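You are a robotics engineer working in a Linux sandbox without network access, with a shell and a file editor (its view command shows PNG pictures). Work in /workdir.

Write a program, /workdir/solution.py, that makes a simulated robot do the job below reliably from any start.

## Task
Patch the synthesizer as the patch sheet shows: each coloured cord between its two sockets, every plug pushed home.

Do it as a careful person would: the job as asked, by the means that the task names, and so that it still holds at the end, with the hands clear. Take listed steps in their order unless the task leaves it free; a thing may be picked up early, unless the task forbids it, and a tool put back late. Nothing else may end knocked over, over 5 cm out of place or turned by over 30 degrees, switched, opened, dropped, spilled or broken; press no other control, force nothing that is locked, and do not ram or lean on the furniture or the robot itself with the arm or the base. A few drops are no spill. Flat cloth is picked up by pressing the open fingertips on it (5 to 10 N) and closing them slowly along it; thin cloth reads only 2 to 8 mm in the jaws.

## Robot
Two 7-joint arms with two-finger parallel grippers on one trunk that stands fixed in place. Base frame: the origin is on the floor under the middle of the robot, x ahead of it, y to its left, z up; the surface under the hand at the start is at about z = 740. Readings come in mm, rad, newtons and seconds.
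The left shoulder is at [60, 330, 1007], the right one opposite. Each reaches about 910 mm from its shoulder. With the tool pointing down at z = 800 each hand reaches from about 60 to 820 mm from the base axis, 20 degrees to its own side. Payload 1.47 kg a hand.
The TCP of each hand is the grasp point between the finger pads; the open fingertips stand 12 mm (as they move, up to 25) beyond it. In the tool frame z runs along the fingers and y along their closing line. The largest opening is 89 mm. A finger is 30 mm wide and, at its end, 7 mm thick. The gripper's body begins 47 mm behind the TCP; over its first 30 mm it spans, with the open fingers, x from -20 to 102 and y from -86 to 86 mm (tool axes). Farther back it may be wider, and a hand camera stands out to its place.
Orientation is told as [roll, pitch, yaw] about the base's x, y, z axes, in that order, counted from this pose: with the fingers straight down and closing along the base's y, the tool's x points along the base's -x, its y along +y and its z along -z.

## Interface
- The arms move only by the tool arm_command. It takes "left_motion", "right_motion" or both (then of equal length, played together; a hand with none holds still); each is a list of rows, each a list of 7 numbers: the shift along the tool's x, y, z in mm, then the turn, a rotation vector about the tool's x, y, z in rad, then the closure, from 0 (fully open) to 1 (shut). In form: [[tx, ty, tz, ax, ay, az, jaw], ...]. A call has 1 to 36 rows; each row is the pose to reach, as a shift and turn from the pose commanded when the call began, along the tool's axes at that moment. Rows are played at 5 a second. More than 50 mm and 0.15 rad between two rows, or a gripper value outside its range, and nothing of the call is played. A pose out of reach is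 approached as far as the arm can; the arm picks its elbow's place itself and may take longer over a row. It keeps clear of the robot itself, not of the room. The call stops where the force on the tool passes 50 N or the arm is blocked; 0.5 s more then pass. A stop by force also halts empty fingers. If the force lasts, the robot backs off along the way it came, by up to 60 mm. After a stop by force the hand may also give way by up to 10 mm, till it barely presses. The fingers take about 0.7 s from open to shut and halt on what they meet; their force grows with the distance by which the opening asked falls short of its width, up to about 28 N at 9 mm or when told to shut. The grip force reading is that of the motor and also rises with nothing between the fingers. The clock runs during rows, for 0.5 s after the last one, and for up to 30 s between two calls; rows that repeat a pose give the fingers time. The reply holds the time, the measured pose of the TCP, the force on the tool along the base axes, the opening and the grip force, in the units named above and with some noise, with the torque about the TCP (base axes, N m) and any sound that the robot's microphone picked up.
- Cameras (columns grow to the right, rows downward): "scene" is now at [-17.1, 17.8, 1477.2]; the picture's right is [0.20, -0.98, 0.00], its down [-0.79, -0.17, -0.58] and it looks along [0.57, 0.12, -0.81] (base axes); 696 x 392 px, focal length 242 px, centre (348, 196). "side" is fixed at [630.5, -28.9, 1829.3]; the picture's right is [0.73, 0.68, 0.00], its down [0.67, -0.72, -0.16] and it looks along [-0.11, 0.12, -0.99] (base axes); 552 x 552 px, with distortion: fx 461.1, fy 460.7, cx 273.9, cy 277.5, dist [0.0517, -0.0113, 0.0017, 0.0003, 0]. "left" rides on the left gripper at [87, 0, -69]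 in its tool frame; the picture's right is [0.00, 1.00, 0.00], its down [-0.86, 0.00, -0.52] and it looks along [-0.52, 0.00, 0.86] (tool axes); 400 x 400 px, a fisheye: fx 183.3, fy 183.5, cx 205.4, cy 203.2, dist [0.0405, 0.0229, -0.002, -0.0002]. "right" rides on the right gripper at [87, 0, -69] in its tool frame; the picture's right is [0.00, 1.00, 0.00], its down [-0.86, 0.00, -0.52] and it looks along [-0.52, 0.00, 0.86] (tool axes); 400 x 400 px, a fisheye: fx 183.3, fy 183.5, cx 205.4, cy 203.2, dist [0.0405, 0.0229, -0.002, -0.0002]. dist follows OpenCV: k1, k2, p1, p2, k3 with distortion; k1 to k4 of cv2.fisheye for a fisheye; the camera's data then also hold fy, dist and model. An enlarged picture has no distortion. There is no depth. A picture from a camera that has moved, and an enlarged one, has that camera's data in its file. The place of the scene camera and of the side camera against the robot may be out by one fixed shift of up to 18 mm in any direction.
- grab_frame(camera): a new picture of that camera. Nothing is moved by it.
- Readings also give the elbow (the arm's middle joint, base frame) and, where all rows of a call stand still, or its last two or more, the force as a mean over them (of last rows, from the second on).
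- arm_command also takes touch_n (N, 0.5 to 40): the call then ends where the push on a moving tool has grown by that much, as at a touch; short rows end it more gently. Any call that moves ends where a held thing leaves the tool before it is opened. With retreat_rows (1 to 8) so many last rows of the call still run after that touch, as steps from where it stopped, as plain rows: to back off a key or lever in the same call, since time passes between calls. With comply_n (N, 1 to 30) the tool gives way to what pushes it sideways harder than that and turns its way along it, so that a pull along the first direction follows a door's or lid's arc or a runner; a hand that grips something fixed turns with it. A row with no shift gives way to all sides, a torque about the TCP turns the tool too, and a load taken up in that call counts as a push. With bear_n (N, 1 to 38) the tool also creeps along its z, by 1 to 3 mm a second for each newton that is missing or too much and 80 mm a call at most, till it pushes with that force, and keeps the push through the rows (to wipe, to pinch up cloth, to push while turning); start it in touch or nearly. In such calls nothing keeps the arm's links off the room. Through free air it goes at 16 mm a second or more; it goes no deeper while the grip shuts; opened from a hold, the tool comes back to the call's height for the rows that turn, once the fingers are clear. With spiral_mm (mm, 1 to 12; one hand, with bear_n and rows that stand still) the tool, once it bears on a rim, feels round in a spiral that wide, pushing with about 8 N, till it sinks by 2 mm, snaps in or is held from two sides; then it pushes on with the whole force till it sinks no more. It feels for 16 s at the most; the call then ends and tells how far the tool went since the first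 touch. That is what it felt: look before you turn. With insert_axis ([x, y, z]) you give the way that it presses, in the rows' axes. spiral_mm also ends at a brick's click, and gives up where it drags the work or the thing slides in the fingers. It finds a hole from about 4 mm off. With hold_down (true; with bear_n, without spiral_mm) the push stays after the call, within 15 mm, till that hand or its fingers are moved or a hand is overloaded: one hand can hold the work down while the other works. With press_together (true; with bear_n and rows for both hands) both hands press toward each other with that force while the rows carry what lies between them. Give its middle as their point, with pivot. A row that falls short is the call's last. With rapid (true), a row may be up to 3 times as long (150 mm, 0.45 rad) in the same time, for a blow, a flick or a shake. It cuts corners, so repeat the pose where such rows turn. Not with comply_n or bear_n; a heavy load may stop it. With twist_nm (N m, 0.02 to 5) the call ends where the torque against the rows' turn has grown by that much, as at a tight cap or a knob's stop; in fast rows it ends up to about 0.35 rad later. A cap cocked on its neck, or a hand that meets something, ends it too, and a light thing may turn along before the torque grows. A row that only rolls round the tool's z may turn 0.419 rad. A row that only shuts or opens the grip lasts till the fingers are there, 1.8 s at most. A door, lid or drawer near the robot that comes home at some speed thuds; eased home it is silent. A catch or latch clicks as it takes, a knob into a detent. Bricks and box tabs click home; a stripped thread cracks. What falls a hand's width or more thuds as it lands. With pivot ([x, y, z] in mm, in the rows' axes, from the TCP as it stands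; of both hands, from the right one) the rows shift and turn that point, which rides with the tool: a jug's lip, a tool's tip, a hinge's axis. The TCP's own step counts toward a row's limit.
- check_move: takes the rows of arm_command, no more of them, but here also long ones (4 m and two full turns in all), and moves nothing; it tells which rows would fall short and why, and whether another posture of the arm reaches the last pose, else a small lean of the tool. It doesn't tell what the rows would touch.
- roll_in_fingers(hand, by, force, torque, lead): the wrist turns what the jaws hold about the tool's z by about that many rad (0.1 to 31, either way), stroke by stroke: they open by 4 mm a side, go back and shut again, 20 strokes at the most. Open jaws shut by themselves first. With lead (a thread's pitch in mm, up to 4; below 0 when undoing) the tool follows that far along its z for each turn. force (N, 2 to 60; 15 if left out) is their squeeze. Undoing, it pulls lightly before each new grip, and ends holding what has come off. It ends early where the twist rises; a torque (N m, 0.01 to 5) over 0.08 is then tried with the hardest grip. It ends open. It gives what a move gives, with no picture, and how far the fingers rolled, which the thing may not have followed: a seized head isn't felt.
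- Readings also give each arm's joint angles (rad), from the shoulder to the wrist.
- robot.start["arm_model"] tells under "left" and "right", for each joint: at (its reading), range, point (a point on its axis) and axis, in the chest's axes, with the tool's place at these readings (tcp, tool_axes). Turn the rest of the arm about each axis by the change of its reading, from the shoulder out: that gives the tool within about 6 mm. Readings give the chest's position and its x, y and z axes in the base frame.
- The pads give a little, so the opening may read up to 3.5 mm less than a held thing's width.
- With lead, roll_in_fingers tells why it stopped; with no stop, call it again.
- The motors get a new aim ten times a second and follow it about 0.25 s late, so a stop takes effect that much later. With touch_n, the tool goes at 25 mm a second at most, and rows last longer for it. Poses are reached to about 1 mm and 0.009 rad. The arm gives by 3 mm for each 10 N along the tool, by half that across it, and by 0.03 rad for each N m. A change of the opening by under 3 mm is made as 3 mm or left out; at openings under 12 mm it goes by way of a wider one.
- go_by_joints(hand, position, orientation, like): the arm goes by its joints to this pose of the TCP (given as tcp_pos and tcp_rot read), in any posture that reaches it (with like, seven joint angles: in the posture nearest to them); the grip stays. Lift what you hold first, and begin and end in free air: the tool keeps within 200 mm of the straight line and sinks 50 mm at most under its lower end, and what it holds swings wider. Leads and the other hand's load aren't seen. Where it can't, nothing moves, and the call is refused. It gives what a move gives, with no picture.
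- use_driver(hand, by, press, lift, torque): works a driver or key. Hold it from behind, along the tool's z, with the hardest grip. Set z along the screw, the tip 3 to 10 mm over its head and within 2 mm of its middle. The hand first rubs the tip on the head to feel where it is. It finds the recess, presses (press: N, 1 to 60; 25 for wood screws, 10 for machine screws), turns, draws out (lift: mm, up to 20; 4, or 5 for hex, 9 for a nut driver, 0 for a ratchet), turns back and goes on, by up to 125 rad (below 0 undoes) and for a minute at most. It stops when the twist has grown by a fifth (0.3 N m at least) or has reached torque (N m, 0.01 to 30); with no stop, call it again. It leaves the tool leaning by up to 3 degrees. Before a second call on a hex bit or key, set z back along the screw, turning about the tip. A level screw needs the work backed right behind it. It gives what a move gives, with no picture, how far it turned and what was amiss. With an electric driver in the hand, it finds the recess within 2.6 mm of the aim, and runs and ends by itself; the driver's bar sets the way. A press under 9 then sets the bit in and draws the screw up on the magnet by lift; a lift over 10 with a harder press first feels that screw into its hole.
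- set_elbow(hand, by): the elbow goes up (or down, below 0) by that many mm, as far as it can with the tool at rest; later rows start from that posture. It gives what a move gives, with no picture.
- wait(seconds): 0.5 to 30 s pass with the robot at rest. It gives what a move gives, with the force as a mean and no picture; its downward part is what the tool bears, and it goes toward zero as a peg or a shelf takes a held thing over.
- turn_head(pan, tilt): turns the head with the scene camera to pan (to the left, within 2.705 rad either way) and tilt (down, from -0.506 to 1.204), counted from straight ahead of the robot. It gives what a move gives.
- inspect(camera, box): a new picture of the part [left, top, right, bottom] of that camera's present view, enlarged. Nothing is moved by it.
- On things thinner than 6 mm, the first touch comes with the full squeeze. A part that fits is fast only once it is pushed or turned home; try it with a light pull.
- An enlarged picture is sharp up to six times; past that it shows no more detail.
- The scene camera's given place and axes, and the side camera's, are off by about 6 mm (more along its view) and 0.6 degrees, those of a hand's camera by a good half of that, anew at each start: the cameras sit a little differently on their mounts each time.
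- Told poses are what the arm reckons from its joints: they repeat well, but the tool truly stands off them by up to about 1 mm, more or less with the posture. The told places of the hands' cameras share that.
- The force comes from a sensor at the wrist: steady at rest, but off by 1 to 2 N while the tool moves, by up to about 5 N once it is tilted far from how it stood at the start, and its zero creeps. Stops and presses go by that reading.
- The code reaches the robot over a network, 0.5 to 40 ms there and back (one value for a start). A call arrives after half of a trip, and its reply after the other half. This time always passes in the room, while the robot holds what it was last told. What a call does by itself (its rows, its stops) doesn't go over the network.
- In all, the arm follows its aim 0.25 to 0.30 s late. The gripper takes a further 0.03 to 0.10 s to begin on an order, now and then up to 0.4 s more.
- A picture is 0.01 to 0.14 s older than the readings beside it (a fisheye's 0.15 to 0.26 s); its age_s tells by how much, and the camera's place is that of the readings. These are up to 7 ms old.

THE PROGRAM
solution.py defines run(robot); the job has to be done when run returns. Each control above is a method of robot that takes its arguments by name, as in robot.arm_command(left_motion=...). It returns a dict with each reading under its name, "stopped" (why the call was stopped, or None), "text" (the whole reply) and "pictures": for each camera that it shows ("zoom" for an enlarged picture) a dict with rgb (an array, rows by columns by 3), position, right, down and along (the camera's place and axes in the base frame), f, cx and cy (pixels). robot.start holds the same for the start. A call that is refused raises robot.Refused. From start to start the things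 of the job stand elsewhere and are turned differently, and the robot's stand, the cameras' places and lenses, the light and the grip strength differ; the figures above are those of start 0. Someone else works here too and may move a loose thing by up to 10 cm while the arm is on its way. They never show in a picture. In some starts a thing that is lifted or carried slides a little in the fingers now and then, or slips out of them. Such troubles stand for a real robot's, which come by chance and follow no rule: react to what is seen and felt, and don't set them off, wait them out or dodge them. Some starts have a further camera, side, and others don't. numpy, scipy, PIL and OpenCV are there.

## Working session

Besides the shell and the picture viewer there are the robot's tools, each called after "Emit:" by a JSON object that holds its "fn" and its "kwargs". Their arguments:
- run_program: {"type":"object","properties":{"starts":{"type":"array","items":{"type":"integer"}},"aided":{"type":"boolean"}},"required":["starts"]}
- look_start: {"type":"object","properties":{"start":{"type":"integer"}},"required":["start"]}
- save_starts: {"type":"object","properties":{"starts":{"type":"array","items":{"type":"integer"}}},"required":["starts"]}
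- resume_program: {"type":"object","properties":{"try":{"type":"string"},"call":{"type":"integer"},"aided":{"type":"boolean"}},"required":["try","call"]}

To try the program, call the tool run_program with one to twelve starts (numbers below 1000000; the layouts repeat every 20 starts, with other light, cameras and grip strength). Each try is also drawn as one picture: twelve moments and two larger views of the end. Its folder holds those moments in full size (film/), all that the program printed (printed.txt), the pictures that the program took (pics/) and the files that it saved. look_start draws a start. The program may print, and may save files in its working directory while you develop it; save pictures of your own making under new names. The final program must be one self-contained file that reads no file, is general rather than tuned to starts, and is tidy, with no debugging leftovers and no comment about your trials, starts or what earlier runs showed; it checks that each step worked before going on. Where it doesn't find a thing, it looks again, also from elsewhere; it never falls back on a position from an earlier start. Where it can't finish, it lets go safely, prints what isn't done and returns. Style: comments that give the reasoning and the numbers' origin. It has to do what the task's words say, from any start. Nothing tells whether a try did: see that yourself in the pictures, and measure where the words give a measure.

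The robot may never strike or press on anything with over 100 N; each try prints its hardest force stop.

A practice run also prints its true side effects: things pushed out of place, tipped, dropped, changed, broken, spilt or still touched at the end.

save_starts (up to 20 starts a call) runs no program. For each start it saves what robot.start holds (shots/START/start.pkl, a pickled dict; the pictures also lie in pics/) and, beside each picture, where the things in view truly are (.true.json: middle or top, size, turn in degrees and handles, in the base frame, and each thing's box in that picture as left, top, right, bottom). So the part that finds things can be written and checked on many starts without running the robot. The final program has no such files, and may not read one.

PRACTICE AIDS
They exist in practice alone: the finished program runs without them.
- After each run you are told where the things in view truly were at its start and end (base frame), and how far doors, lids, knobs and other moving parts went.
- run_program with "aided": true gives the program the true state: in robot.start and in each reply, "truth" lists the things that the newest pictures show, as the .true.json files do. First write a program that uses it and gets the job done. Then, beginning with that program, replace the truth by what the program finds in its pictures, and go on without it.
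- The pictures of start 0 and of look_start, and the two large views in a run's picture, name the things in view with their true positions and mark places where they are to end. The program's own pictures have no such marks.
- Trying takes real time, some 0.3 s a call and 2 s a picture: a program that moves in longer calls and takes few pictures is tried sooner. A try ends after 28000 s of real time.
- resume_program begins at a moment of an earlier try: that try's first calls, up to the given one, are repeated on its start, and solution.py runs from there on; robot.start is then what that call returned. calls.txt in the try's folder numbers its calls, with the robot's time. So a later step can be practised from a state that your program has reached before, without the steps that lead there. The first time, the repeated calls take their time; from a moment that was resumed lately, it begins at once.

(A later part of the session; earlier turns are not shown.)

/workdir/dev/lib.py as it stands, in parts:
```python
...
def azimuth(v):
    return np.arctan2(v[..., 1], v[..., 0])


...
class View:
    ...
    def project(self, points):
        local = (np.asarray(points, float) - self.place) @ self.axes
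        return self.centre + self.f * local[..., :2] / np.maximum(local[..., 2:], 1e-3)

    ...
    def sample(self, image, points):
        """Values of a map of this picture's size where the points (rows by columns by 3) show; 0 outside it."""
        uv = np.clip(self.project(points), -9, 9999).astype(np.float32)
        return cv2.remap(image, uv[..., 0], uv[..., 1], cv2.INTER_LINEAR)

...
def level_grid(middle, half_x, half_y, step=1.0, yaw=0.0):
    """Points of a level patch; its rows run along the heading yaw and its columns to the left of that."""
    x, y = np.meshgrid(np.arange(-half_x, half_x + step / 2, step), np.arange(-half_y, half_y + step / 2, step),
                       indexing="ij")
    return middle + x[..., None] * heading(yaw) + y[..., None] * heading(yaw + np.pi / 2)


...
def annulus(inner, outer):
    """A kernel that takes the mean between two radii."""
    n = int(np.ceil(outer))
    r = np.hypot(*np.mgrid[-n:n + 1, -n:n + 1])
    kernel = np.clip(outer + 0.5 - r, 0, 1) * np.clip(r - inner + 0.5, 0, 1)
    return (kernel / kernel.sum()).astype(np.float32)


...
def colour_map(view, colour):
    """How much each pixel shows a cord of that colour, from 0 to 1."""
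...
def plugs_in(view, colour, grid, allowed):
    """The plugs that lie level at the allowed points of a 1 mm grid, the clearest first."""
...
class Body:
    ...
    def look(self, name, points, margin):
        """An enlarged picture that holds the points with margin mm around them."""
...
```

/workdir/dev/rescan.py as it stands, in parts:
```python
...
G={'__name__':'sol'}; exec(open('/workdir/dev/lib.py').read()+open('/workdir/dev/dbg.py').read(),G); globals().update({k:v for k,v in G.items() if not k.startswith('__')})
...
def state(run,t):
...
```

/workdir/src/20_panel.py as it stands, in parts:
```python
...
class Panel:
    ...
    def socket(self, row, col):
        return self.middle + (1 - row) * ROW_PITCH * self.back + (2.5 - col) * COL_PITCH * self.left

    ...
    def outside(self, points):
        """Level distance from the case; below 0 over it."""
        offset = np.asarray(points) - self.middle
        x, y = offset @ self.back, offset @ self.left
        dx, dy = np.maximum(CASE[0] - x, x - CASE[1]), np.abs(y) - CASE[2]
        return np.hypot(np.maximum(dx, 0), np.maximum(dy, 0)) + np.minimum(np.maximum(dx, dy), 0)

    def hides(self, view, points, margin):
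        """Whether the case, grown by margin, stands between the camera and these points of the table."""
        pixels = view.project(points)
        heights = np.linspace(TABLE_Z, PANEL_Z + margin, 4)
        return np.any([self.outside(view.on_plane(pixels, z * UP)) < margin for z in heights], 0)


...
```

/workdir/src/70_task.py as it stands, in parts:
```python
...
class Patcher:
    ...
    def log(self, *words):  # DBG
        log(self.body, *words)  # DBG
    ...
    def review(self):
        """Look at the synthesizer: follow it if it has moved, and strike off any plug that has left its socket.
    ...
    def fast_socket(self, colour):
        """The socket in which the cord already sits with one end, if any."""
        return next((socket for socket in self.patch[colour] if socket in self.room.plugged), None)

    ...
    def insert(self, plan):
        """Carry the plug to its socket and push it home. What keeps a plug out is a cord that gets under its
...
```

```bash
cd /workdir && awk '$1>385 && $1<720' runs/054_start74/log.txt | grep -v 'nudge 0\.\|nudge 1\.' | cut -c1-140 | head -150
```

```text
 385.6 ---- call 199
 385.6 track 0.74 0.0
 385.6 scan o(398,-63,-159|0.74)
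 385.6 PLAN orange (1, 4) left c31.9 f1
 392.8 examine [396.11 -62.21 748.25] [-0.91 -0.4  -0.13] 0.98 moved [-2.36  0.87  1.25] None
 392.8 PLAN orange (1, 4) left c17.3 f-1
 402.5 examine [396.7  -60.99 747.09] [-0.91 -0.39 -0.14] 0.98 moved [ 0.59  1.22 -1.16] None
 402.5 plan (1, 4) c7.9 [ 0.  0. -1.] [413.49 -96.82 860.  ] 180.0 3.59 0.0 60.0 120.0 tw -1.65
 407.2 down stopped in row 7  [-0.43  0.01 -0.4 ] [-0.3  0.1 -0.1]
 408.1 pinch 6.4 [-0.3  0.2 -0.4]
 414.7 offered 6.4 [-1.4 -1.4 -2.5] [ 0.27  0.68  0.3   2.49 -0.7  -1.09 -2.73]
 419.8 offer seen [0.28 0.57 0.37] [0.02 0.04 1.  ] 0.99 None
 423.0 grip 13.6 [0.  0.1 0.8] [-1.3 -1.3 -2.7]
 440.6 hover 13.6 [ 0.1  0.3 -0.3] [ 0.55  0.43 -0.09  1.44  0.04  1.26 -0.59]
 440.6 track 0.76 0.0
 444.1 ring None
 445.5 aligned [ 0.3  0.3 -0.2] None
 448.7 feel 0 0 stopped in row 10 9.71 [0.4 1.3 0.7]
 449.8   nudge 4.0 11.22 [-1.6  0.1  4.8]
 451.0   nudge 4.0 13.61 [-0.9  0.9  5.7]
 452.2   nudge 4.0 17.81 [-1.  -0.3  7. ]
 453.3   nudge 4.0 18.61 [-2.6 -0.6 11.5]
 454.5   nudge 4.0 19.31 [-3.3 -1.2 15.4]
 455.7   nudge 3.96 22.41 [-3.  -1.3 16.2]
 456.8   nudge 3.48 25.1 [-1.   0.2 16.8]
 458.0   nudge 3.12 26.0 [-0.7 -1.  18.8]
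 464.0   nudge -7.0 26.29 [ 5.4  2.6 10.9]
 465.4   nudge -5.45 26.29 [5.  3.5 4.5]
 472.5 shove 7.6 25.68 20.8 [ 2.4 -0.6 -0.1]
 473.6   nudge 4.0 25.68 [-1.  -3.1  6. ]
 474.8   nudge 4.0 25.72 [-1.2 -1.6 10.7]
 476.0   nudge 4.0 25.71 [-4.2 -3.3 16.8]
 477.1   nudge 4.0 25.76 [-3.4 -2.8 21.1]
 482.0   nudge -7.0 26.1 [ 5.   2.7 11.9]
 483.3   nudge -5.95 26.16 [5.5 3.1 4.3]
 488.7 regrip 13.6 0.4
 489.8   nudge -4 26.16 [ 2.9  1.2 -6. ]
 491.0   nudge -4 26.08 [  3.7   1.2 -11.3]
 492.2   nudge -4 26.01 [  4.8   2.2 -16.9]
 493.3   nudge -4 20.56 [ -2.8  -1.3 -15.8]
 494.5 stop right None [589.5 -49.7 852.8] [ 4.38  4.55 14.  ] [-3.2  1.4 -1.1]   [ 0.53  0.52 -0.05  1.67  0.04  0.92 -0.58]
 494.5   nudge -4 2.43 [-3.5  1.1 -0.9]
 495.7   nudge -4 -0.18 [0.7 1.4 2.6]
 496.8   nudge -4 -1.24 [-0.1  0.5 -0.3]
 498.0   nudge -4 -5.14 [-0.2  0.3 -0.5]
 498.0 AGAIN
 501.3 stop right 2 [580.6 -45.  856.1] [0.39 0.08 8.66] [0.3 0.2 0.3]  row 9 (right hand): the force on the tool changed by as much as was 
 505.4 stop right 2 [575.8 -61.2 855.7] [-0.13 -0.33  8.26] [0.  0.3 0.5]  row 9 (right hand): the force on the tool changed by as much as w
 509.5 stop right 2 [591.5 -66.7 856.1] [ 0.12 -0.45  8.66] [0.  0.6 0.2]  row 10 (right hand): the force on the tool changed by as much as 
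 510.5 sound [-0.65 -0.27 -0.67]
 514.5 brush 120.0 None 19.85 [ 0.3  0.1 -0.2]
 519.5 brush -105.0 None 20.15 [ 0.   0.9 -0.6]
 524.8 brush 30.0 None 20.57 [ 0.1  0.  -0.4]
 529.9 brush 165.0 None 19.93 [ 0.3  0.6 -0.2]
 535.1 brush -60.0 None 20.06 [-0.3  0.5  1.2]
 539.9 brush 75.0 None 20.17 [ 0.3  0.1 -0.4]
 545.0 brush -150.0 None 19.36 [-0.2  1.1 -0.4]
 549.9 brush -15.0 None 20.89 [ 0.  -0.1  0. ]
 554.0 aligned [ 0.1  0.4 -0.1] None
 555.9 feel 0 0 stopped in row 7  -0.37 [-0.2  0.1  0.2]
 557.0   nudge 4.0 -0.36 [-2.6 -1.3  6.4]
 562.9   nudge -3.8 -0.39 [1.4 0.7 3.1]
 564.0   nudge -4 -1.26 [ 0.2  0.1 -0.6]
 565.2   nudge -4 -5.36 [ 0.   0.3 -0.2]
 567.9 feel -3.5 0 stopped in row 5  -0.56 [0.  0.3 0.3]
 569.0   nudge 4.0 -0.46 [-2.6 -1.4  7.1]
 574.8   nudge -4.15 -0.38 [0.8 0.5 2.3]
 576.0   nudge -4 -2.86 [ 0.  -0.2  0. ]
 577.2   nudge -4 -7.06 [-0.2 -0.4 -0.4]
 580.0 feel 3.5 0 stopped in row 5  -0.16 [0.1 0.5 0.2]
 581.1   nudge 4.0 -0.15 [-2.1 -1.3  6.7]
 587.0   nudge -4.2 -0.18 [1.4 0.9 3. ]
 588.1   nudge -4 -2.46 [ 0.  -0.1  0.1]
 589.3   nudge -4 -6.66 [ 0.2 -0.2 -0.2]
 592.0 feel 0 3 stopped in row 5  -0.26 [0.1 0.2 0.3]
 593.1   nudge 4.0 -0.25 [-2.  -1.1  6.8]
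 599.0   nudge -4.2 -0.18 [1.8 0.8 3. ]
 600.1   nudge -4 -2.06 [ 0.3  0.1 -0.3]
 601.3   nudge -4 -6.86 [ 0.1  0.1 -0.2]
 604.1 feel 0 -3 stopped in row 5  -0.26 [0.1 0.6 0.1]
 605.3   nudge 4.0 -0.15 [-2.  -1.1  6.2]
 611.1   nudge -4.2 -0.38 [1.7 0.7 2.6]
 612.3   nudge -4 -1.96 [ 0.3 -0.1 -0.3]
 613.5   nudge -4 -5.96 [ 0.4  0.5 -0.3]
 616.4 feel -7 0 stopped in row 5  -0.16 [-0.1  0.6  0.1]
 617.6   nudge 4.0 -0.15 [-2.4 -1.   7.2]
 623.4   nudge -4.2 -0.18 [1.4 0.4 3.2]
 624.6   nudge -4 -2.16 [ 0.2 -0.1  0. ]
 625.8   nudge -4 -6.76 [ 0.1 -0.2  0. ]
 629.0 feel 7 0 stopped in row 5  1.04 [0.5 1.1 0.4]
 630.2   nudge 4.0 3.8 [1.9 2.4 1.1]
 631.4   nudge 4.0 5.93 [-2.2 -0.9  5.5]
 637.2   nudge -4.5 6.2 [3.3 2.1 1.1]
 638.5   nudge -4 3.65 [ 0.6 -1.3 -0.4]
 639.7   nudge -4 -0.56 [ 0.2  0.  -0.1]
 639.7 AGAIN
 646.1 track 0.78 0.0
 649.6 ring [-0.23  0.47  0.  ]
 653.1 stop right 2 [581.5 -45.4 855.9] [ 1.08 -0.14  8.46] [0.1 0.1 0.3]  row 10 (right hand): the force on the tool changed by as much as 
 657.1 stop right 2 [576.7 -60.8 855.9] [0.57 0.24 8.46] [-0.4  0.6  0.4]  row 9 (right hand): the force on the tool changed by as much as w
 661.3 stop right 2 [592.2 -66.3 855.8] [0.62 0.13 8.36] [0.2 0.  0.4]  row 10 (right hand): the force on the tool changed by as much as was
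 662.1 sound [-0.47 -0.44 -0.35]
 666.1 brush 120.0 None 19.35 [ 0.2  0.3 -0.3]
 671.0 brush -105.0 None 20.01 [-0.1  0.7 -0.5]
 675.9 brush 30.0 None 20.15 [ 0.1  0.1 -0.4]
 680.7 brush 165.0 None 19.52 [ 0.2  0.9 -0.5]
 686.0 brush -60.0 None 19.85 [-0.4  0.1 -0.3]
 690.9 brush 75.0 None 20.36 [ 0.   0.1 -0.3]
 696.1 brush -150.0 None 19.55 [-0.3  1.  -0.2]
 701.5 brush -15.0 None 20.16 [-0.2  0.2 -0.4]
 705.7 aligned [ 0.1  0.4 -0.4] None
 707.5 feel 0 0 stopped in row 7  -0.26 [-0.1  0.4  0.1]
 708.7   nudge 4.0 -0.25 [-2.6 -1.3  6.7]
 714.5   nudge -3.9 -0.37 [1.2 0.5 2.8]
 715.7   nudge -4 -2.26 [-0.2  0.2 -0.3]
 716.9   nudge -4 -6.16 [ 0.   0.  -0.3]
 719.5 feel -3.5 0 stopped in row 5  -0.28 [ 0.2  0.  -0.3]
```

```bash
cd /workdir && cat > dev/t54.py <<'E'
import sys,glob,re
for no in sys.argv[1:]:
  for f in sorted(glob.glob(f'/workdir/runs/{no}_*/log.txt')):
    cur=None; out=[]
    def flush():
        if cur and (len(cur['s'].split('f('))>2 or 'AGAIN' in cur['s']): print(f.split('/')[-2],cur['t'],cur['p'],cur['s'][:420])
    last=None
    for l in open(f):
        w=l.split()
        if len(w)<2: continue
        if w[1]=='PLAN': plan=' '.join(w[2:5])
        if w[1]=='hover': flush(); cur={'t':w[0],'p':plan,'s':''}; mx=None
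        if not cur: continue
        if w[1] in('feel','shove','AGAIN','in','TROUBLE','regrip') and mx is not None: cur['s']+='%.0f '%mx; mx=None
        if w[1]=='feel':
            cur['s']+='f(%s,%s)'%(w[2],w[3]); mx=-99
        elif w[1]=='nudge' and mx is not None: mx=max(mx,float(w[3]))
        elif w[1]=='shove': cur['s']+='S'; mx=-99
        elif w[1]=='AGAIN': cur['s']+='AGAIN | '
        elif w[1]=='in': cur['s']+='IN'; flush(); cur=None
        elif w[1]=='TROUBLE': cur['s']+='TROUBLE '+' '.join(w[2:9]); flush(); cur=None
E
python3 dev/t54.py 033 041 043 054
```

```text
033_start40 958.5 blue (2, 2) f(0,0)26 S27 AGAIN | f(0,0)28 S29 AGAIN | f(0,0)28 S38 IN
033_start40 1586.0 yellow (2, 1) f(0,0)4 f(-3.5,0)29 S31 AGAIN | f(0,0)29 S31 AGAIN | f(0,0)31 S39 IN
033_start40 1869.7 yellow (0, 4) f(0,0)28 S30 AGAIN | f(0,0)29 S33 IN
033_start41 953.1 purple (1, 0) f(0,0)28 S30 AGAIN | f(0,0)29 S30 AGAIN | f(0,0)3 f(-3.5,0)3 f(3.5,0)10 f(0,3)4 f(0,-3)33 IN
033_start43 110.0 white (0, 0) f(0,0)2 f(-3.5,0)30 IN
033_start43 1052.0 blue (0, 3) f(0,0)28 S29 AGAIN | f(0,0)22 S29 AGAIN | f(0,0)28 S30 AGAIN | f(0,0)2 f(-3.5,0)1 f(3.5,0)28 S39 AGAIN | f(0,0)11 f(-3.5,0)11 f(3.5,0)38 S38 AGAIN | f(0,0)12 f(-3.5,0)12 f(3.5,0)12 f(0,3)12 f(0,-3)12 S-99 TROUBLE the blue plug does not sit straight
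033_start43 1843.6 green (2, 3) f(0,0)2 f(-3.5,0)10 f(3.5,0)11 f(0,3)5 f(0,-3)5 f(-7,0)6 f(7,0)12 AGAIN | f(0,0)6 f(-3.5,0)5 f(3.5,0)12 S30 IN
033_start43 2454.0 blue (2, 2) f(0,0)27 S28 AGAIN | f(0,0)31 IN
033_start43 2639.5 blue (0, 3) f(0,0)27 S29 AGAIN | f(0,0)2 f(-3.5,0)2 f(3.5,0)28 S39 AGAIN | f(0,0)39 S-99 AGAIN | f(0,0)38 S-99 AGAIN | f(0,0)39 S-99 AGAIN | f(0,0)38 S-99 AGAIN | f(0,0)12 S53 TROUBLE the blue plug does not come out
033_start43 3362.8 blue (2, 2) f(0,0)28 S29 AGAIN | f(0,0)32 IN
033_start43 3534.6 blue (0, 3) f(0,0)20 S28 AGAIN | f(0,0)7 f(-3.5,0)5 f(3.5,0)7 f(0,3)23 S26 IN
033_start47 1207.1 yellow (2, 1) f(0,0)26 S27 AGAIN | f(0,0)29 IN
033_start47 1561.9 blue (0, 3) f(0,0)28 S29 AGAIN | f(0,0)29 S39 AGAIN | f(0,0)39 S-99 AGAIN | f(0,0)39 S-99 AGAIN | f(0,0)40 S-99 AGAIN | f(0,0)40 S-99 AGAIN | f(0,0)41 IN
033_start49 512.5 red (1, 1) f(0,0)4 f(-3.5,0)33 IN
033_start49 612.5 red (0, 2) f(0,0)3 f(-3.5,0)32 IN
033_start49 748.7 purple (1, 3) f(0,0)3 f(-3.5,0)23 S33 IN
033_start49 1210.5 blue (2, 2) f(0,0)27 S29 AGAIN | f(0,0)22 S32 IN
033_start50 131.4 white (0, 0) f(0,0)1 f(-3.5,0)31 IN
033_start50 748.6 purple (1, 3) f(0,0)28 S29 AGAIN | f(0,0)27 S28 AGAIN | f(0,0)28 S40 AGAIN | f(0,0)39 S-99 AGAIN | f(0,0)39 S-99 AGAIN | f(0,0)40 S-99 AGAIN | f(0,0)40 S-99 AGAIN | TROUBLE the purple plug did not go home
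033_start50 1497.3 purple (1, 3) f(0,0)1 f(-3.5,0)28 S29 AGAIN | f(0,0)29 S40 AGAIN | f(0,0)39 S-99 AGAIN | f(0,0)38 S-99 AGAIN | f(0,0)38 S-99 AGAIN | f(0,0)38 S-99 AGAIN | f(0,0)38 S-99 AGAIN | TROUBLE the purple plug did not go home
033_start50 2686.4 green (2, 3) f(0,0)-0 f(-3.5,0)7 f(3.5,0)9 f(0,3)30 IN
033_start56 391.3 orange (1, 4) f(0,0)3 f(-3.5,0)32 IN
033_start57 309.2 orange (1, 4) f(0,0)4 f(-3.5,0)32 IN
033_start57 1157.9 green (2, 3) f(0,0)28 S30 AGAIN | f(0,0)3 f(-3.5,0)29 S30 AGAIN | f(0,0)29 S41 AGAIN | f(0,0)39 S-99 AGAIN | f(0,0)39 S-99 AGAIN | f(0,0)40 S-99 AGAIN | f(0,0)13 S44 TROUBLE the green plug does not sit straight
033_start57 2231.3 green (2, 3) f(0,0)27 S29 AGAIN | f(0,0)27 S29 AGAIN | f(0,0)33 IN
041_start48 917.5 blue (2, 2) f(0,0)28 S30 AGAIN | f(0,0)30 S25 AGAIN | f(0,0)26 S22 IN
041_start48 1327.6 green (0, 5) f(0,0)2 f(-3.5,0)10 f(3.5,0)31 IN
041_start51 966.6 blue (0, 3) f(0,0)26 S27 AGAIN | f(0,0)30 IN
041_start53 1489.7 yellow (0, 4) f(0,0)22 S30 AGAIN | f(0,0)30 S32 AGAIN | f(0,0)4 f(-3.5,0)4 f(3.5,0)16 S35 IN
041_start59 752.9 purple (1, 0) f(0,0)27 S29 AGAIN | f(0,0)28 S29 AGAIN | f(0,0)29 S32 IN
041_start79 1811.5 yellow (2, 1) f(0,0)3 f(-3.5,0)33 IN
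043_start61 509.7 red (1, 1) f(0,0)0 f(-3.5,0)6 f(3.5,0)29 IN
043_start61 942.4 blue (2, 2) f(0,0)20 S27 AGAIN | f(0,0)0 f(-3.5,0)0 f(3.5,0)7 f(0,3)30 IN
043_start64 897.8 blue (2, 2) f(0,0)28 S28 AGAIN | f(0,0)28 S28 AGAIN | f(0,0)30 IN
043_start64 1245.1 green (2, 3) f(0,0)28 S27 AGAIN | f(0,0)-1 f(-3.5,0)-1 f(3.5,0)7 f(0,3)26 S27 AGAIN | f(0,0)27 S29 IN
043_start67 826.1 purple (1, 0) f(0,0)26 S28 AGAIN | f(0,0)28 S31 IN
043_start68 1375.9 yellow (2, 1) f(0,0)23 S27 AGAIN | f(0,0)0 f(-3.5,0)0 f(3.5,0)0 f(0,3)0 f(0,-3)0 f(-7,0)1 f(7,0)6 AGAIN | f(0,0)0 f(-3.5,0)0 f(3.5,0)7 f(0,3)0 f(0,-3)0 f(-7,0)0 f(7,0)1 AGAIN | f(0,0)20 S29 IN
043_start69 1500.8 yellow (0, 4) f(0,0)26 S25 AGAIN | f(0,0)19 S25 TROUBLE the yellow plug does not come out
043_start78 1302.6 yellow (2, 1) f(0,0)18 S27 AGAIN | f(0,0)0 f(-3.5,0)0 f(3.5,0)7 f(0,3)0 f(0,-3)0 f(-7,0)-0 f(7,0)7 AGAIN | f(0,0)20 S30 IN
043_start99 405.4 red (0, 2) f(0,0)27 S28 AGAIN | f(0,0)1 f(-3.5,0)1 f(3.5,0)28 S27 AGAIN | f(0,0)27 S31 IN
054_start108 316.8 orange (1, 4) f(0,0)34 S29 AGAIN | f(0,0)28 IN
054_start108 521.4 orange (1, 5) f(0,0)27 S25 AGAIN | f(0,0)25 S27 AGAIN | f(0,0)27 S27 AGAIN | f(0,0)30 IN
054_start108 1284.7 purple (1, 0) f(0,0)28 S28 AGAIN | f(0,0)31 IN
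054_start109 1137.9 blue (0, 3) f(0,0)1 f(-3.5,0)9 f(3.5,0)10 f(0,3)12 f(0,-3)31 IN
054_start72 1485.9 yellow (2, 1) f(0,0)29 S29 AGAIN | f(0,0)32 IN
054_start73 1416.3 yellow (2, 1) f(0,0)28 S28 AGAIN | f(0,0)27 S28 IN
054_start74 440.6 orange (1, 4) f(0,0)26 S26 AGAIN | f(0,0)-0 f(-3.5,0)-0 f(3.5,0)-0 f(0,3)-0 f(0,-3)-0 f(-7,0)-0 f(7,0)6 AGAIN | f(0,0)-0 f(-3.5,0)-0 f(3.5,0)-0 f(0,3)-0 f(0,-3)0 f(-7,0)0 f(7,0)6 AGAIN | f(0,0)-0 f(-3.5,0)0 f(3.5,0)0 f(0,3)0 f(0,-3)1 f(-7,0)0 f(7,0)6 AGAIN | f(0,0)0 f(-3.5,0)0 f(3.5,0)1 f(0,3)1 f(0,-3)1 f(-7,0)1 f(7,0)6 AGAIN | f(0,0)1 f(-3.5,0)1 f(3.5,0)1 f(0,3)1 f(0,-3)1 f(-7,0)1 f(7,0)6 AGAIN | f(0,0)1 f(-3.5,0)1 f(3.5,0)1 f(0,
054_start74 3419.1 yellow (2, 1) f(0,0)28 S28 AGAIN | f(0,0)29 S28 AGAIN | f(0,0)29 S31 IN
054_start76 954.1 blue (2, 2) f(0,0)27 S28 AGAIN | f(0,0)28 S28 AGAIN | f(0,0)27 S31 IN
054_start97 505.8 red (1, 1) f(0,0)28 S28 AGAIN | f(0,0)32 IN
054_start98 329.6 orange (1, 4) f(0,0)4 f(-3.5,0)32 IN
054_start98 1526.9 yellow (0, 4) f(0,0)30 S28 AGAIN | f(0,0)27 S28 AGAIN | f(0,0)29 S28 AGAIN | f(0,0)29 S26 AGAIN | f(0,0)-1 f(-3.5,0)-1 f(3.5,0)26 S27 AGAIN | f(0,0)27 S27 AGAIN | f(0,0)27 S29 IN
```

```bash
cd /workdir && awk '$1>1330 && $1<2880' runs/054_start74/log.txt | grep -v -E 'nudge|brush|feel|stop right 2|stop left 2|track|aligned|note|offer|grip|pinch|down|hover|ring|pull' | cut -c1-190
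```

```text
1403.8 AGAIN
1416.2 TROUBLE the orange plug did not go home
1437.8 ---- call 996
1437.8 scan o(520,-12,66|0.67)
1437.8 UNPLUG orange (1, 5) {}
1458.6 stop left None [584.6 -98.7 848.4] [ 2.9  -3.16 11.8 ] [ 1.  -0.5 -0.7]   [ 0.65  0.85  0.06  1.14 -0.04  1.15  0.01]
1520.9 ---- call 1023
1520.9 scan y(651,-360,-150|0.89) r(647,333,-179|0.89) b(585,253,-168|0.88) r(648,293,-179|0.88) o(411,30,170|0.87) o(477,161,-174|0.86) y(671,-394,-150|0.85) g(721,450,-170|0.83) p(741,262,
1520.9 PLAN red (1, 1) left c37.2 f1
1530.2 examine [649.06 332.17 749.46] [-1.   -0.04  0.03] 0.99 moved [ 2.13 -0.93  2.46] None
1530.2 plan (1, 1) c9.0 [ 0.1  0.  -1. ] [ 380.  220. 1020.] 120.0 0.45 0.0 20.0 30.0 tw 0.0
1621.7 in 30.59 [ 0.4  0.5 -1.7] None
1633.4 ---- call 1078
1633.4 scan r(412,145,138|0.97)
1633.4 PLAN red (0, 2) right c34.7 f1
1641.1 examine [411.92 145.74 748.22] [-0.75  0.66  0.02] 1.0 moved [0.05 1.22 1.22] None
1641.1 plan (0, 2) c5.1 [ 0. -0. -1.] [445.29  28.03 900.  ] -160.0 2.69 0.0 -20.0 120.0 tw -37.18
1708.2 in 30.11 [ 1.4 -0.4 -3.1] None
1718.5 ---- call 1124
1718.5 scan y(652,-360,-150|0.91) y(671,-394,-151|0.89) b(585,252,-168|0.88) o(477,161,-174|0.88) o(411,30,171|0.87) p(655,294,-123|0.85) p(708,271,-113|0.84) g(721,450,-170|0.82) g(713,489,
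1718.5 PLAN orange (1, 4) left c45.4 f1
1728.9 examine [477.98 161.64 748.57] [-0.99 -0.11  0.05] 0.97 moved [0.82 0.38 1.57] None
1728.9 plan (1, 4) c9.3 [ 0.  0. -1.] [ 380.   75. 1020.] 150.0 0.45 0.0 60.0 30.0 tw 0.0
1819.6 in 30.53 [ 1.2  0.3 -2.5] None
1829.7 ---- call 1178
1829.7 scan 
1829.7 UNPLUG orange (1, 4) {}
1908.9 ---- call 1204
1908.9 scan o(446,205,119|0.94) y(651,-360,-150|0.90) b(585,252,-169|0.89) y(671,-394,-151|0.86) p(655,294,-124|0.85) p(708,271,-113|0.84) g(721,450,-170|0.83) g(713,489,-170|0.81) o(402,91,
1908.9 PLAN orange (1, 5) left c41.6 f1
1917.8 examine [447.23 204.88 748.92] [-0.42  0.91 -0.05] 0.99 moved [ 0.94 -0.28  1.92] None
1917.8 plan (1, 5) c7.2 [ 0. -0. -1.] [ 440. -220. 1020.] 120.0 0.45 0.0 40.0 30.0 tw 0.0
2024.2 in 29.95 [ 1.3  0.6 -2.2] None
2028.2 stop right 4 [583.5 -96.4 857. ] [  -0.45   -0.34 -133.  ] [ 1.3 -0.4 -2.4]  row 5 (right hand): the force on the tool changed by as much as was a
2028.2 SNAG 0 [583.5 -96.4 857. ] [ 0.8 -0.5 -2.7] [0.3 0.9 2.7]
2043.3 ---- call 1267
2043.3 scan o(496,-48,111|0.79) o(508,-99,-82|0.67)
2043.3 PLAN orange (1, 4) left c59.3 f1
2051.8 examine [496.37 -49.57 746.93] [-0.09  0.89 -0.45] 0.78 moved [ 0.51 -1.9  -0.07] None
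2051.8 plan (1, 4) c32.6 [ 0.02 -0.25 -0.97] [453.47  12.58 900.  ] 174.38 -0.45 0.0 60.0 120.0 tw -70.8
2072.2 TROUBLE the left hand holds 0.0 mm, not the orange plug's 6.4
2072.2 ---- call 1281
2072.2 scan o(496,-48,111|0.76) o(508,-99,-82|0.62)
2072.2 PLAN orange (1, 4) left c73.7 f1
2082.8 examine [495.54 -49.31 743.42] [-0.07  0.86 -0.5 ] 0.78 moved [-0.19 -1.27 -3.58] None
2082.8 plan (1, 4) c32.4 [ 0.02 -0.3  -0.95] [423.86 -38.73 860.  ] -165.62 -0.45 0.0 160.0 120.0 tw 29.22
2102.6 TROUBLE the left hand holds 0.0 mm, not the orange plug's 6.4
2102.6 ---- call 1295
2102.6 scan o(508,-98,-82|0.64)
2102.6 UNPLUG orange (1, 5) {}
2176.1 ---- call 1321
2176.1 scan y(671,-394,-151|0.88) y(651,-360,-150|0.88) b(585,252,-168|0.88) p(655,294,-124|0.85) p(708,271,-113|0.84) g(721,450,-170|0.82) g(713,489,-170|0.82) o(391,-198,-136|0.79) o(538,6
2176.1 PLAN purple (1, 3) left c51.7 f-1
2191.3 examine [710.24 269.84 746.36] [-0.38 -0.93 -0.02] 0.92 moved [ 1.84 -0.84 -0.64] None
2191.3 plan (1, 3) c13.7 [ 0.  0. -1.] [ 440.   75. 1020.] -30.0 -0.45 0.0 -20.0 30.0 tw 0.0
2208.7 rake [ 0.01 -0.21 -0.5 ]
2210.3 stop left 5 [708.  265.  764.8] [16.51 41.72  0.  ] [-1.3 -0.7  1.8]  row 6 (left hand): the force on the tool changed by as much as was as
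2314.2 in 29.38 [ 1.1  0.2 -1.9] None
2325.9 ---- call 1390
2325.9 scan p(373,23,-175|0.82)
2325.9 PLAN purple (1, 0) left c42.3 f1
2333.8 examine [372.07  24.52 747.77] [-1.   -0.08  0.02] 0.98 moved [-1.03  1.06  0.77] None
2333.8 plan (1, 0) c6.2 [-0.1  -0.01 -1.  ] [434.55  52.81 900.  ] 160.0 0.45 0.15 80.0 60.0 tw 21.46
2402.2 in 29.69 [-1.2 -0.8 -3.7] None
2416.0 ---- call 1441
2416.0 scan y(652,-360,-149|0.94) b(582,252,-171|0.88) b(586,215,-174|0.88) y(671,-394,-151|0.88) g(721,450,-170|0.82) g(713,489,-170|0.81) o(390,-198,-137|0.74) o(538,663,4|0.51)
2416.0 PLAN orange (1, 5) right c50.2 f1
2426.8 examine [ 391.75 -194.62  745.51] [-0.64 -0.73 -0.23] 0.84 moved [ 1.39  2.94 -1.49] None
2426.8 plan (1, 4) c18.9 [-0.12 -0.14 -0.98] [ 440.  -75. 1020.] 30.0 -0.45 -0.3 40.0 30.0 tw 0.0
2450.1 TROUBLE the right hand holds 0.0 mm, not the orange plug's 6.4
2450.1 ---- call 1459
2450.1 scan y(652,-360,-149|0.90) b(582,252,-171|0.88) b(586,215,-175|0.88) y(671,-394,-151|0.87) g(721,450,-170|0.82) g(713,489,-170|0.82) o(390,-198,-137|0.76) o(295,661,177|0.52)
2450.1 PLAN orange (1, 5) left c60.1 f1
2461.8 TROUBLE the orange plug is no longer where it lay
2470.6 ---- call 1473
2470.6 scan y(652,-360,-150|0.92) b(582,252,-171|0.88) b(586,215,-175|0.88) y(671,-394,-151|0.84) g(714,489,-170|0.82) g(721,450,-170|0.82) o(391,-198,-136|0.76) o(539,663,5|0.53)
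2470.6 PLAN orange (1, 4) left c61.2 f-1
2483.0 TROUBLE the orange plug is no longer where it lay
2492.0 ---- call 1487
2492.0 scan y(651,-360,-150|0.92) b(582,252,-171|0.88) b(586,215,-175|0.88) y(671,-394,-151|0.88) g(721,450,-170|0.82) g(713,489,-170|0.81) o(391,-198,-137|0.75) o(424,-144,77|0.51)
2492.0 PLAN orange (1, 4) left c62.1 f1
2502.4 examine [ 421.41 -156.18  747.89] [ 0.68  0.73 -0.02] 0.82 moved [ -3.03 -11.74   0.89] None
2502.4 plan (1, 5) c11.9 [-0. -0. -1.] [ 380.  -75. 1020.] 150.0 0.45 0.15 0.0 30.0 tw 0.0
2591.5 in 30.02 [ 1.2 -0.4 -2.4] None
2602.1 ---- call 1543
2602.1 scan 
2602.1 UNPLUG orange (1, 5) {}
2621.4 stop left None [ 586.5 -100.8  855.6] [ 4.14 -4.33 21.3 ] [-0.4  0.4  2.9]   [ 0.68  0.85  0.02  1.11 -0.02  1.17  1.04]
2683.9 ---- call 1570
2683.9 scan o(456,22,12|0.97) b(582,252,-171|0.88) b(586,215,-175|0.88) y(671,-394,-151|0.86) y(651,-359,-151|0.85) o(400,93,-99|0.83) g(721,450,-170|0.82) g(714,489,-170|0.82)
2683.9 PLAN orange (1, 5) right c41.0 f1
2695.4 examine [399.68  94.35 748.63] [-0.13 -0.99 -0.07] 0.76 moved [0.17 1.07 1.63] None
2695.4 plan (1, 5) c9.0 [ 0.  0. -1.] [ 440.  220. 1020.] 60.0 -0.45 0.0 20.0 30.0 tw 0.0
2741.2 stop left 7 [ 401.1  145.3 1038.1] [ 75.79 196.62  31.5 ] [0.4 0.2 0. ]  row 6 (left hand): the force on the tool changed by as much as was as
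2791.1 shove 0.0 35.19 12.3 [ 0.3  0.  -0.5]
2794.9 stop left 10 [583.2 -87.7 831.5] [ 1.3 -1.1 11.7] [0.2 0.3 2.2]  row 7 (left hand): the force on the tool changed by as much as was as
2814.8 TROUBLE the orange plug does not sit straight in the jaws
2824.1 ---- call 1653
2824.1 UNPLUG orange (1, 5) {(1, 5): 'orange'}
2835.1 TROUBLE the fingers found no orange plug standing
2845.8 ---- call 1665
2845.8 scan y(651,-359,-150|0.92) b(582,252,-171|0.88) b(586,215,-175|0.88) y(671,-394,-150|0.85) g(721,450,-170|0.82) g(713,489,-170|0.82) o(295,661,179|0.51) o(538,662,3|0.51)
2845.8 PLAN orange (1, 5) left c65.1 f1
2860.3 TROUBLE the orange plug is no longer where it lay
2871.6 ---- call 1679
2871.6 scan y(651,-360,-150|0.91) b(582,252,-171|0.88) b(586,215,-175|0.88) y(671,-394,-152|0.86) g(721,450,-170|0.83) g(714,489,-170|0.82) o(538,663,5|0.51)
2871.6 PLAN blue (2, 2) left c68.3 f1
```

```bash
cd /workdir && awk '($1>2045 && $1<2103) || ($1>2426 && $1<2451) || ($1>2695 && $1<2825)' runs/054_start74/log.txt | cut -c1-170; cat dev/rescan.py; python3 dev/rescan.py 054_start74:1829.7 054_start74:2602.1
```

```text
2051.8 examine [496.37 -49.57 746.93] [-0.09  0.89 -0.45] 0.78 moved [ 0.51 -1.9  -0.07] None
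2051.8 plan (1, 4) c32.6 [ 0.02 -0.25 -0.97] [453.47  12.58 900.  ] 174.38 -0.45 0.0 60.0 120.0 tw -70.8
2058.8 down stopped in row 7  [-0.02  0.4  -0.12] [-0.5 -0.5 -1.4]
2059.9 pinch 0.0 [-0.4 -0.1 -1.8]
2072.2 TROUBLE the left hand holds 0.0 mm, not the orange plug's 6.4
2072.2 ---- call 1281
2072.2 track 0.77 0.0
2072.2 scan o(496,-48,111|0.76) o(508,-99,-82|0.62)
2072.2 PLAN orange (1, 4) left c73.7 f1
2082.8 examine [495.54 -49.31 743.42] [-0.07  0.86 -0.5 ] 0.78 moved [-0.19 -1.27 -3.58] None
2082.8 plan (1, 4) c32.4 [ 0.02 -0.3  -0.95] [423.86 -38.73 860.  ] -165.62 -0.45 0.0 160.0 120.0 tw 29.22
2089.4 down stopped in row 7  [ 0.53  0.15 -0.25] [-0.4  0.  -1.7]
2090.4 pinch 0.0 [-0.3 -0.2 -1.7]
2102.6 TROUBLE the left hand holds 0.0 mm, not the orange plug's 6.4
2102.6 ---- call 1295
2102.6 track 0.78 0.0
2102.6 scan o(508,-98,-82|0.64)
2102.6 UNPLUG orange (1, 5) {}
2426.8 examine [ 391.75 -194.62  745.51] [-0.64 -0.73 -0.23] 0.84 moved [ 1.39  2.94 -1.49] None
2426.8 plan (1, 4) c18.9 [-0.12 -0.14 -0.98] [ 440.  -75. 1020.] 30.0 -0.45 -0.3 40.0 30.0 tw 0.0
2435.3 down stopped in row 7  [0.92 0.03 0.35] [ 0.1 -0.7 -0.3]
2436.3 pinch 0.0 [ 0.3 -0.6 -0.5]
2450.1 TROUBLE the right hand holds 0.0 mm, not the orange plug's 6.4
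2450.1 ---- call 1459
2450.1 track 0.75 0.0
2450.1 scan y(652,-360,-149|0.90) b(582,252,-171|0.88) b(586,215,-175|0.88) y(671,-394,-151|0.87) g(721,450,-170|0.82) g(713,489,-170|0.82) o(390,-198,-137|0.76) o(295,66
2450.1 PLAN orange (1, 5) left c60.1 f1
2695.4 examine [399.68  94.35 748.63] [-0.13 -0.99 -0.07] 0.76 moved [0.17 1.07 1.63] None
2695.4 plan (1, 5) c9.0 [ 0.  0. -1.] [ 440.  220. 1020.] 60.0 -0.45 0.0 20.0 30.0 tw 0.0
2701.2 down stopped in row 7  [-0.52  0.29  0.1 ] [ 0.3 -0.5  0.2]
2702.1 pinch 6.4 [ 0.1 -0.6 -0.2]
2723.5 offered 6.4 [ 0.1 -0.1 -0.7] [ 0.49  0.93  0.1   1.3   1.61  1.69 -2.75]
2728.4 offer seen [ 0.33 -0.68 -0.8 ] [ 0.   -0.01  1.  ] 0.65 None
2731.6 grip 13.2 [-0.3  0.5  0.7] [ 1.  -0.6 -0.3]
2741.2 stop left 7 [ 401.1  145.3 1038.1] [ 75.79 196.62  31.5 ] [0.4 0.2 0. ]  row 6 (left hand): the force on the tool changed by as much as was as
2756.1 hover 14.4 [ 0.1 -1.8  1. ] [ 0.62  0.81  0.13  1.01 -0.09  1.32  1.07]
2756.1 track 0.68 0.0
2758.8 ring None
2760.2 aligned [-0.2 -2.7  1.5] None
2760.9 feel 0 0 stopped in row 1  -7.81 [-0.1 -2.5  1.4]
2762.1   nudge 4.0 -3.81 [ 0.1 -0.2  0.3]
2763.3   nudge 4.0 -0.32 [-0.1 -0.4  0.6]
2764.4   nudge 4.0 4.29 [-0.2 -0.1  0.4]
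2765.6   nudge 4.0 7.89 [-0.5 -0.2  0.3]
2766.8   nudge 4.0 13.49 [ 0.   2.6 -1.5]
2767.9   nudge 4.0 16.19 [ 0.7  2.2 -0.7]
2769.1   nudge 4.0 20.09 [-0.6  1.5 -0.2]
2770.3   nudge 4.0 24.59 [ 0.2  3.2 -1.4]
2771.4   nudge 4.0 26.99 [0.  3.  0.6]
2772.6   nudge 4.0 27.09 [-0.8  3.5  5.7]
2773.8   nudge 4.0 27.08 [-2.   2.6 10.1]
2774.9   nudge 4.0 27.18 [-2.9  4.1 14.9]
2776.1   nudge 4.0 27.27 [-1.8  2.2 17. ]
2777.2   nudge 3.0 27.27 [-3.5  2.8 22. ]
2778.4   nudge 0.0 27.26 [-1.7  1.9 21.2]
2779.6   nudge 0.48 27.35 [ 0.7  1.6 21. ]
2780.9   nudge -7.0 27.17 [ 3.7  0.7 13.4]
2782.3   nudge -6.7 27.18 [2.9 0.7 5.9]
2783.5   nudge -2.95 27.08 [1.6 1.3 3.2]
2791.1 shove 0.0 35.19 12.3 [ 0.3  0.  -0.5]
2794.9 stop left 10 [583.2 -87.7 831.5] [ 1.3 -1.1 11.7] [0.2 0.3 2.2]  row 7 (left hand): the force on the tool changed by as much as was as
2796.1 regrip 0.0 11.0
2797.3   nudge -4 32.19 [ 0.5  2.8 -2.1]
2798.4   nudge -4 27.59 [ 0.4  2.7 -2.2]
2799.6   nudge -4 23.89 [ 0.6  2.8 -2.1]
2800.8   nudge -4 20.09 [ 0.5  2.7 -2.2]
2801.9   nudge -4 15.79 [ 0.5  2.8 -2.1]
2803.1   nudge -4 11.89 [ 0.4  2.9 -2. ]
2804.3   nudge -4 7.89 [ 0.4  2.9 -2.2]
2805.4   nudge -4 3.79 [ 0.3  2.8 -2.2]
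2806.6   nudge -4 -0.21 [ 0.4  2.9 -2.4]
2807.8   nudge -4 -4.11 [ 0.4  2.7 -2.3]
2808.9   nudge -4 -8.11 [ 0.4  2.8 -2.2]
2810.1   nudge -4 -12.21 [ 0.3  2.6 -2.1]
2811.3   nudge -4 -16.21 [ 0.4  2.7 -2.2]
2812.4   nudge -4 -20.21 [ 0.5  2.7 -2.3]
2813.6   nudge -4 -23.91 [ 0.5  2.5 -2.3]
2814.8   nudge -4 -28.11 [ 0.4  2.5 -2.2]
2814.8 TROUBLE the orange plug does not sit straight in the jaws
2824.1 ---- call 1653
2824.1 track 0.7 0.0
2824.1 UNPLUG orange (1, 5) {(1, 5): 'orange'}
"""rescan.py RUN:t ...: repeat the scan of that step offline with the present code"""
import sys,glob,os,re,numpy as np; sys.path.insert(0,'/workdir/dev')
from u import load
G={'__name__':'sol'}; exec(open('/workdir/dev/lib.py').read()+open('/workdir/dev/dbg.py').read(),G); globals().update({k:v for k,v in G.items() if not k.startswith('__')})
G['log']=lambda *a:None
def state(run,t):
    L=[l for l in open(f'/workdir/runs/{run}/log.txt')]; i=[i for i,l in enumerate(L) if '---- call' in l and float(l.split()[0])<=t+0.5][-1]
    t=float(L[i].split()[0]); n=int(L[i].split()[-1])
    p=G['_Unpickler'](open(f'/workdir/runs/{run}/state_{n}.pkl','rb')).load(); p.body.reading={'t':t}
    calls=[l.split() for l in open(f'/workdir/runs/{run}/calls.txt')]; ns=[int(c[0]) for c in calls if c[3]=='inspect']
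    fs=sorted(glob.glob(f'/workdir/runs/{run}/pics/*zoom.png'),key=lambda f:int(os.path.basename(f).split('_')[0]))
    fs=[f for f,k in zip(fs,ns) if k>n]; it=iter(fs); cam=p.body.camera('scene')
    p.body.look=lambda *a:View(load(next(it)),cam.place,cam.axes).fixed(p.body.fix['scene'])
    return p,next((l for l in L[i:] if ' scan' in l),'')
if __name__=='__main__':
  for a in sys.argv[1:]:
    r,t=a.split(':'); run=r if 'start' in r else run.split('start')[0]+'start'+r
    p,old=state(run,float(t)); p.review(); room=p.room
    colours=[c for c in p.patch if p.open_sockets(c) and p.failures[c]<7]; begun=next((c for c in colours if p.fast_socket(c)),None)
    if begun: x,y,_=room.panel.socket(*p.fast_socket(begun)); colours=[begun]; tiles=[(x-90,y,200,280)]
    else: x,y,_=room.panel.middle; tiles=[(x+dx,y+dy,170,250) for dx in (-170,130) for dy in (-460,0,460) if dx<0 or dy]
    try: new=p.scan(colours,tiles)
    except Exception as e: print(a,'ERR',e); continue
    old=[(m[0],*map(float,m[1:])) for m in re.findall(r'(\w)\((-?\d+),(-?\d+),(-?\d+)\|([\d.]+)',old)]
    new=[(q.colour[0],*q.middle[:2].round().tolist(),round(np.degrees(azimuth(q.axis))),round(q.score,2)) for q in new]
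    same=lambda a,b:a[0]==b[0] and np.hypot(a[1]-b[1],a[2]-b[2])<6
    print(a,len(old),len(new),'lost',[o for o in old if not any(same(o,n) for n in new)],'new',[n for n in new if not any(same(o,n) for o in old)],flush=True)
054_start74:1829.7 0 0 lost [] new []
054_start74:2602.1 0 0 lost [] new []
```

```bash
cd /workdir && cat > dev/t55.py <<'E'
import sys; sys.path.insert(0,'/workdir/dev')
from rescan import *
import cv2
tiles=[]
for a in sys.argv[1:]:
    run,t=a.split(':'); p,old=state(run,float(t)); p.review(); room=p.room
    c='orange'; x,y,_=room.panel.socket(*p.fast_socket(c)); x-=50
    view=p.body.look(); grid=level_grid(np.array([x,y,747.]),240,280)
    share=colour_map(view,c)
    thick, around = (cv2.filter2D(view.sample(share, grid), -1, annulus(*radii)) for radii in ((-1, 6), (10, 16)))
    coarse=grid[::4,::4]; hidden=room.panel.hides(view,coarse,5)
    allowed=np.kron(~hidden,np.ones((4,4),bool))[:grid.shape[0],:grid.shape[1]]
    m=thick*allowed; i=np.unravel_index(m.argmax(),m.shape); print(a,m.max(),around[i],grid[i],room.panel.outside(grid[i]))
    G['cord_side0']=G.get('cord_side0',G['cord_side']); G['cord_side']=lambda v,q:(print('  cand',q.middle.round(),np.degrees(azimuth(q.axis)).round(),round(q.score,2),round(G['cord_side0'](v,q),2)),G['cord_side0'](v,q))[1]
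    plugs_in(view,c,grid,allowed)
    u=view.project(grid[i]).astype(int); im=view.rgb.astype(np.uint8)[...,::-1]
    tiles.append(cv2.resize(im[max(0,u[1]-110):u[1]+70,max(0,u[0]-110):u[0]+110],(660,540),interpolation=cv2.INTER_CUBIC))
cv2.imwrite('/workdir/dev/a.png',np.hstack(tiles))
E
python3 dev/t55.py 054_start74:1829.7 054_start74:2602.1 054_start74:2043.3
```

```text
054_start74:1829.7 0.9743573 0.34772247 [ 509.96 -121.92  747.  ] 8.193790879588107
  cand [ 519. -117.  747.] 20.0 0.0 -0.62
  cand [ 510. -123.  747.] -80.0 0.0 -0.01
  cand [ 519. -103.  747.] 77.0 0.57 -0.92
054_start74:2602.1 0.6250787 0.37094957 [520.72 -40.6  747.  ] 7.082123653553467
054_start74:2043.3 0.9613836 0.46310642 [505.69 -66.69 747.  ] 18.955202746020404
  cand [497. -50. 747.] 110.0 0.0 0.68
  cand [509. -97. 747.] -60.0 0.0 0.38
  cand [496. -48. 747.] 111.0 0.79 0.88
  cand [508. -99. 747.] -82.0 0.67 0.91
```

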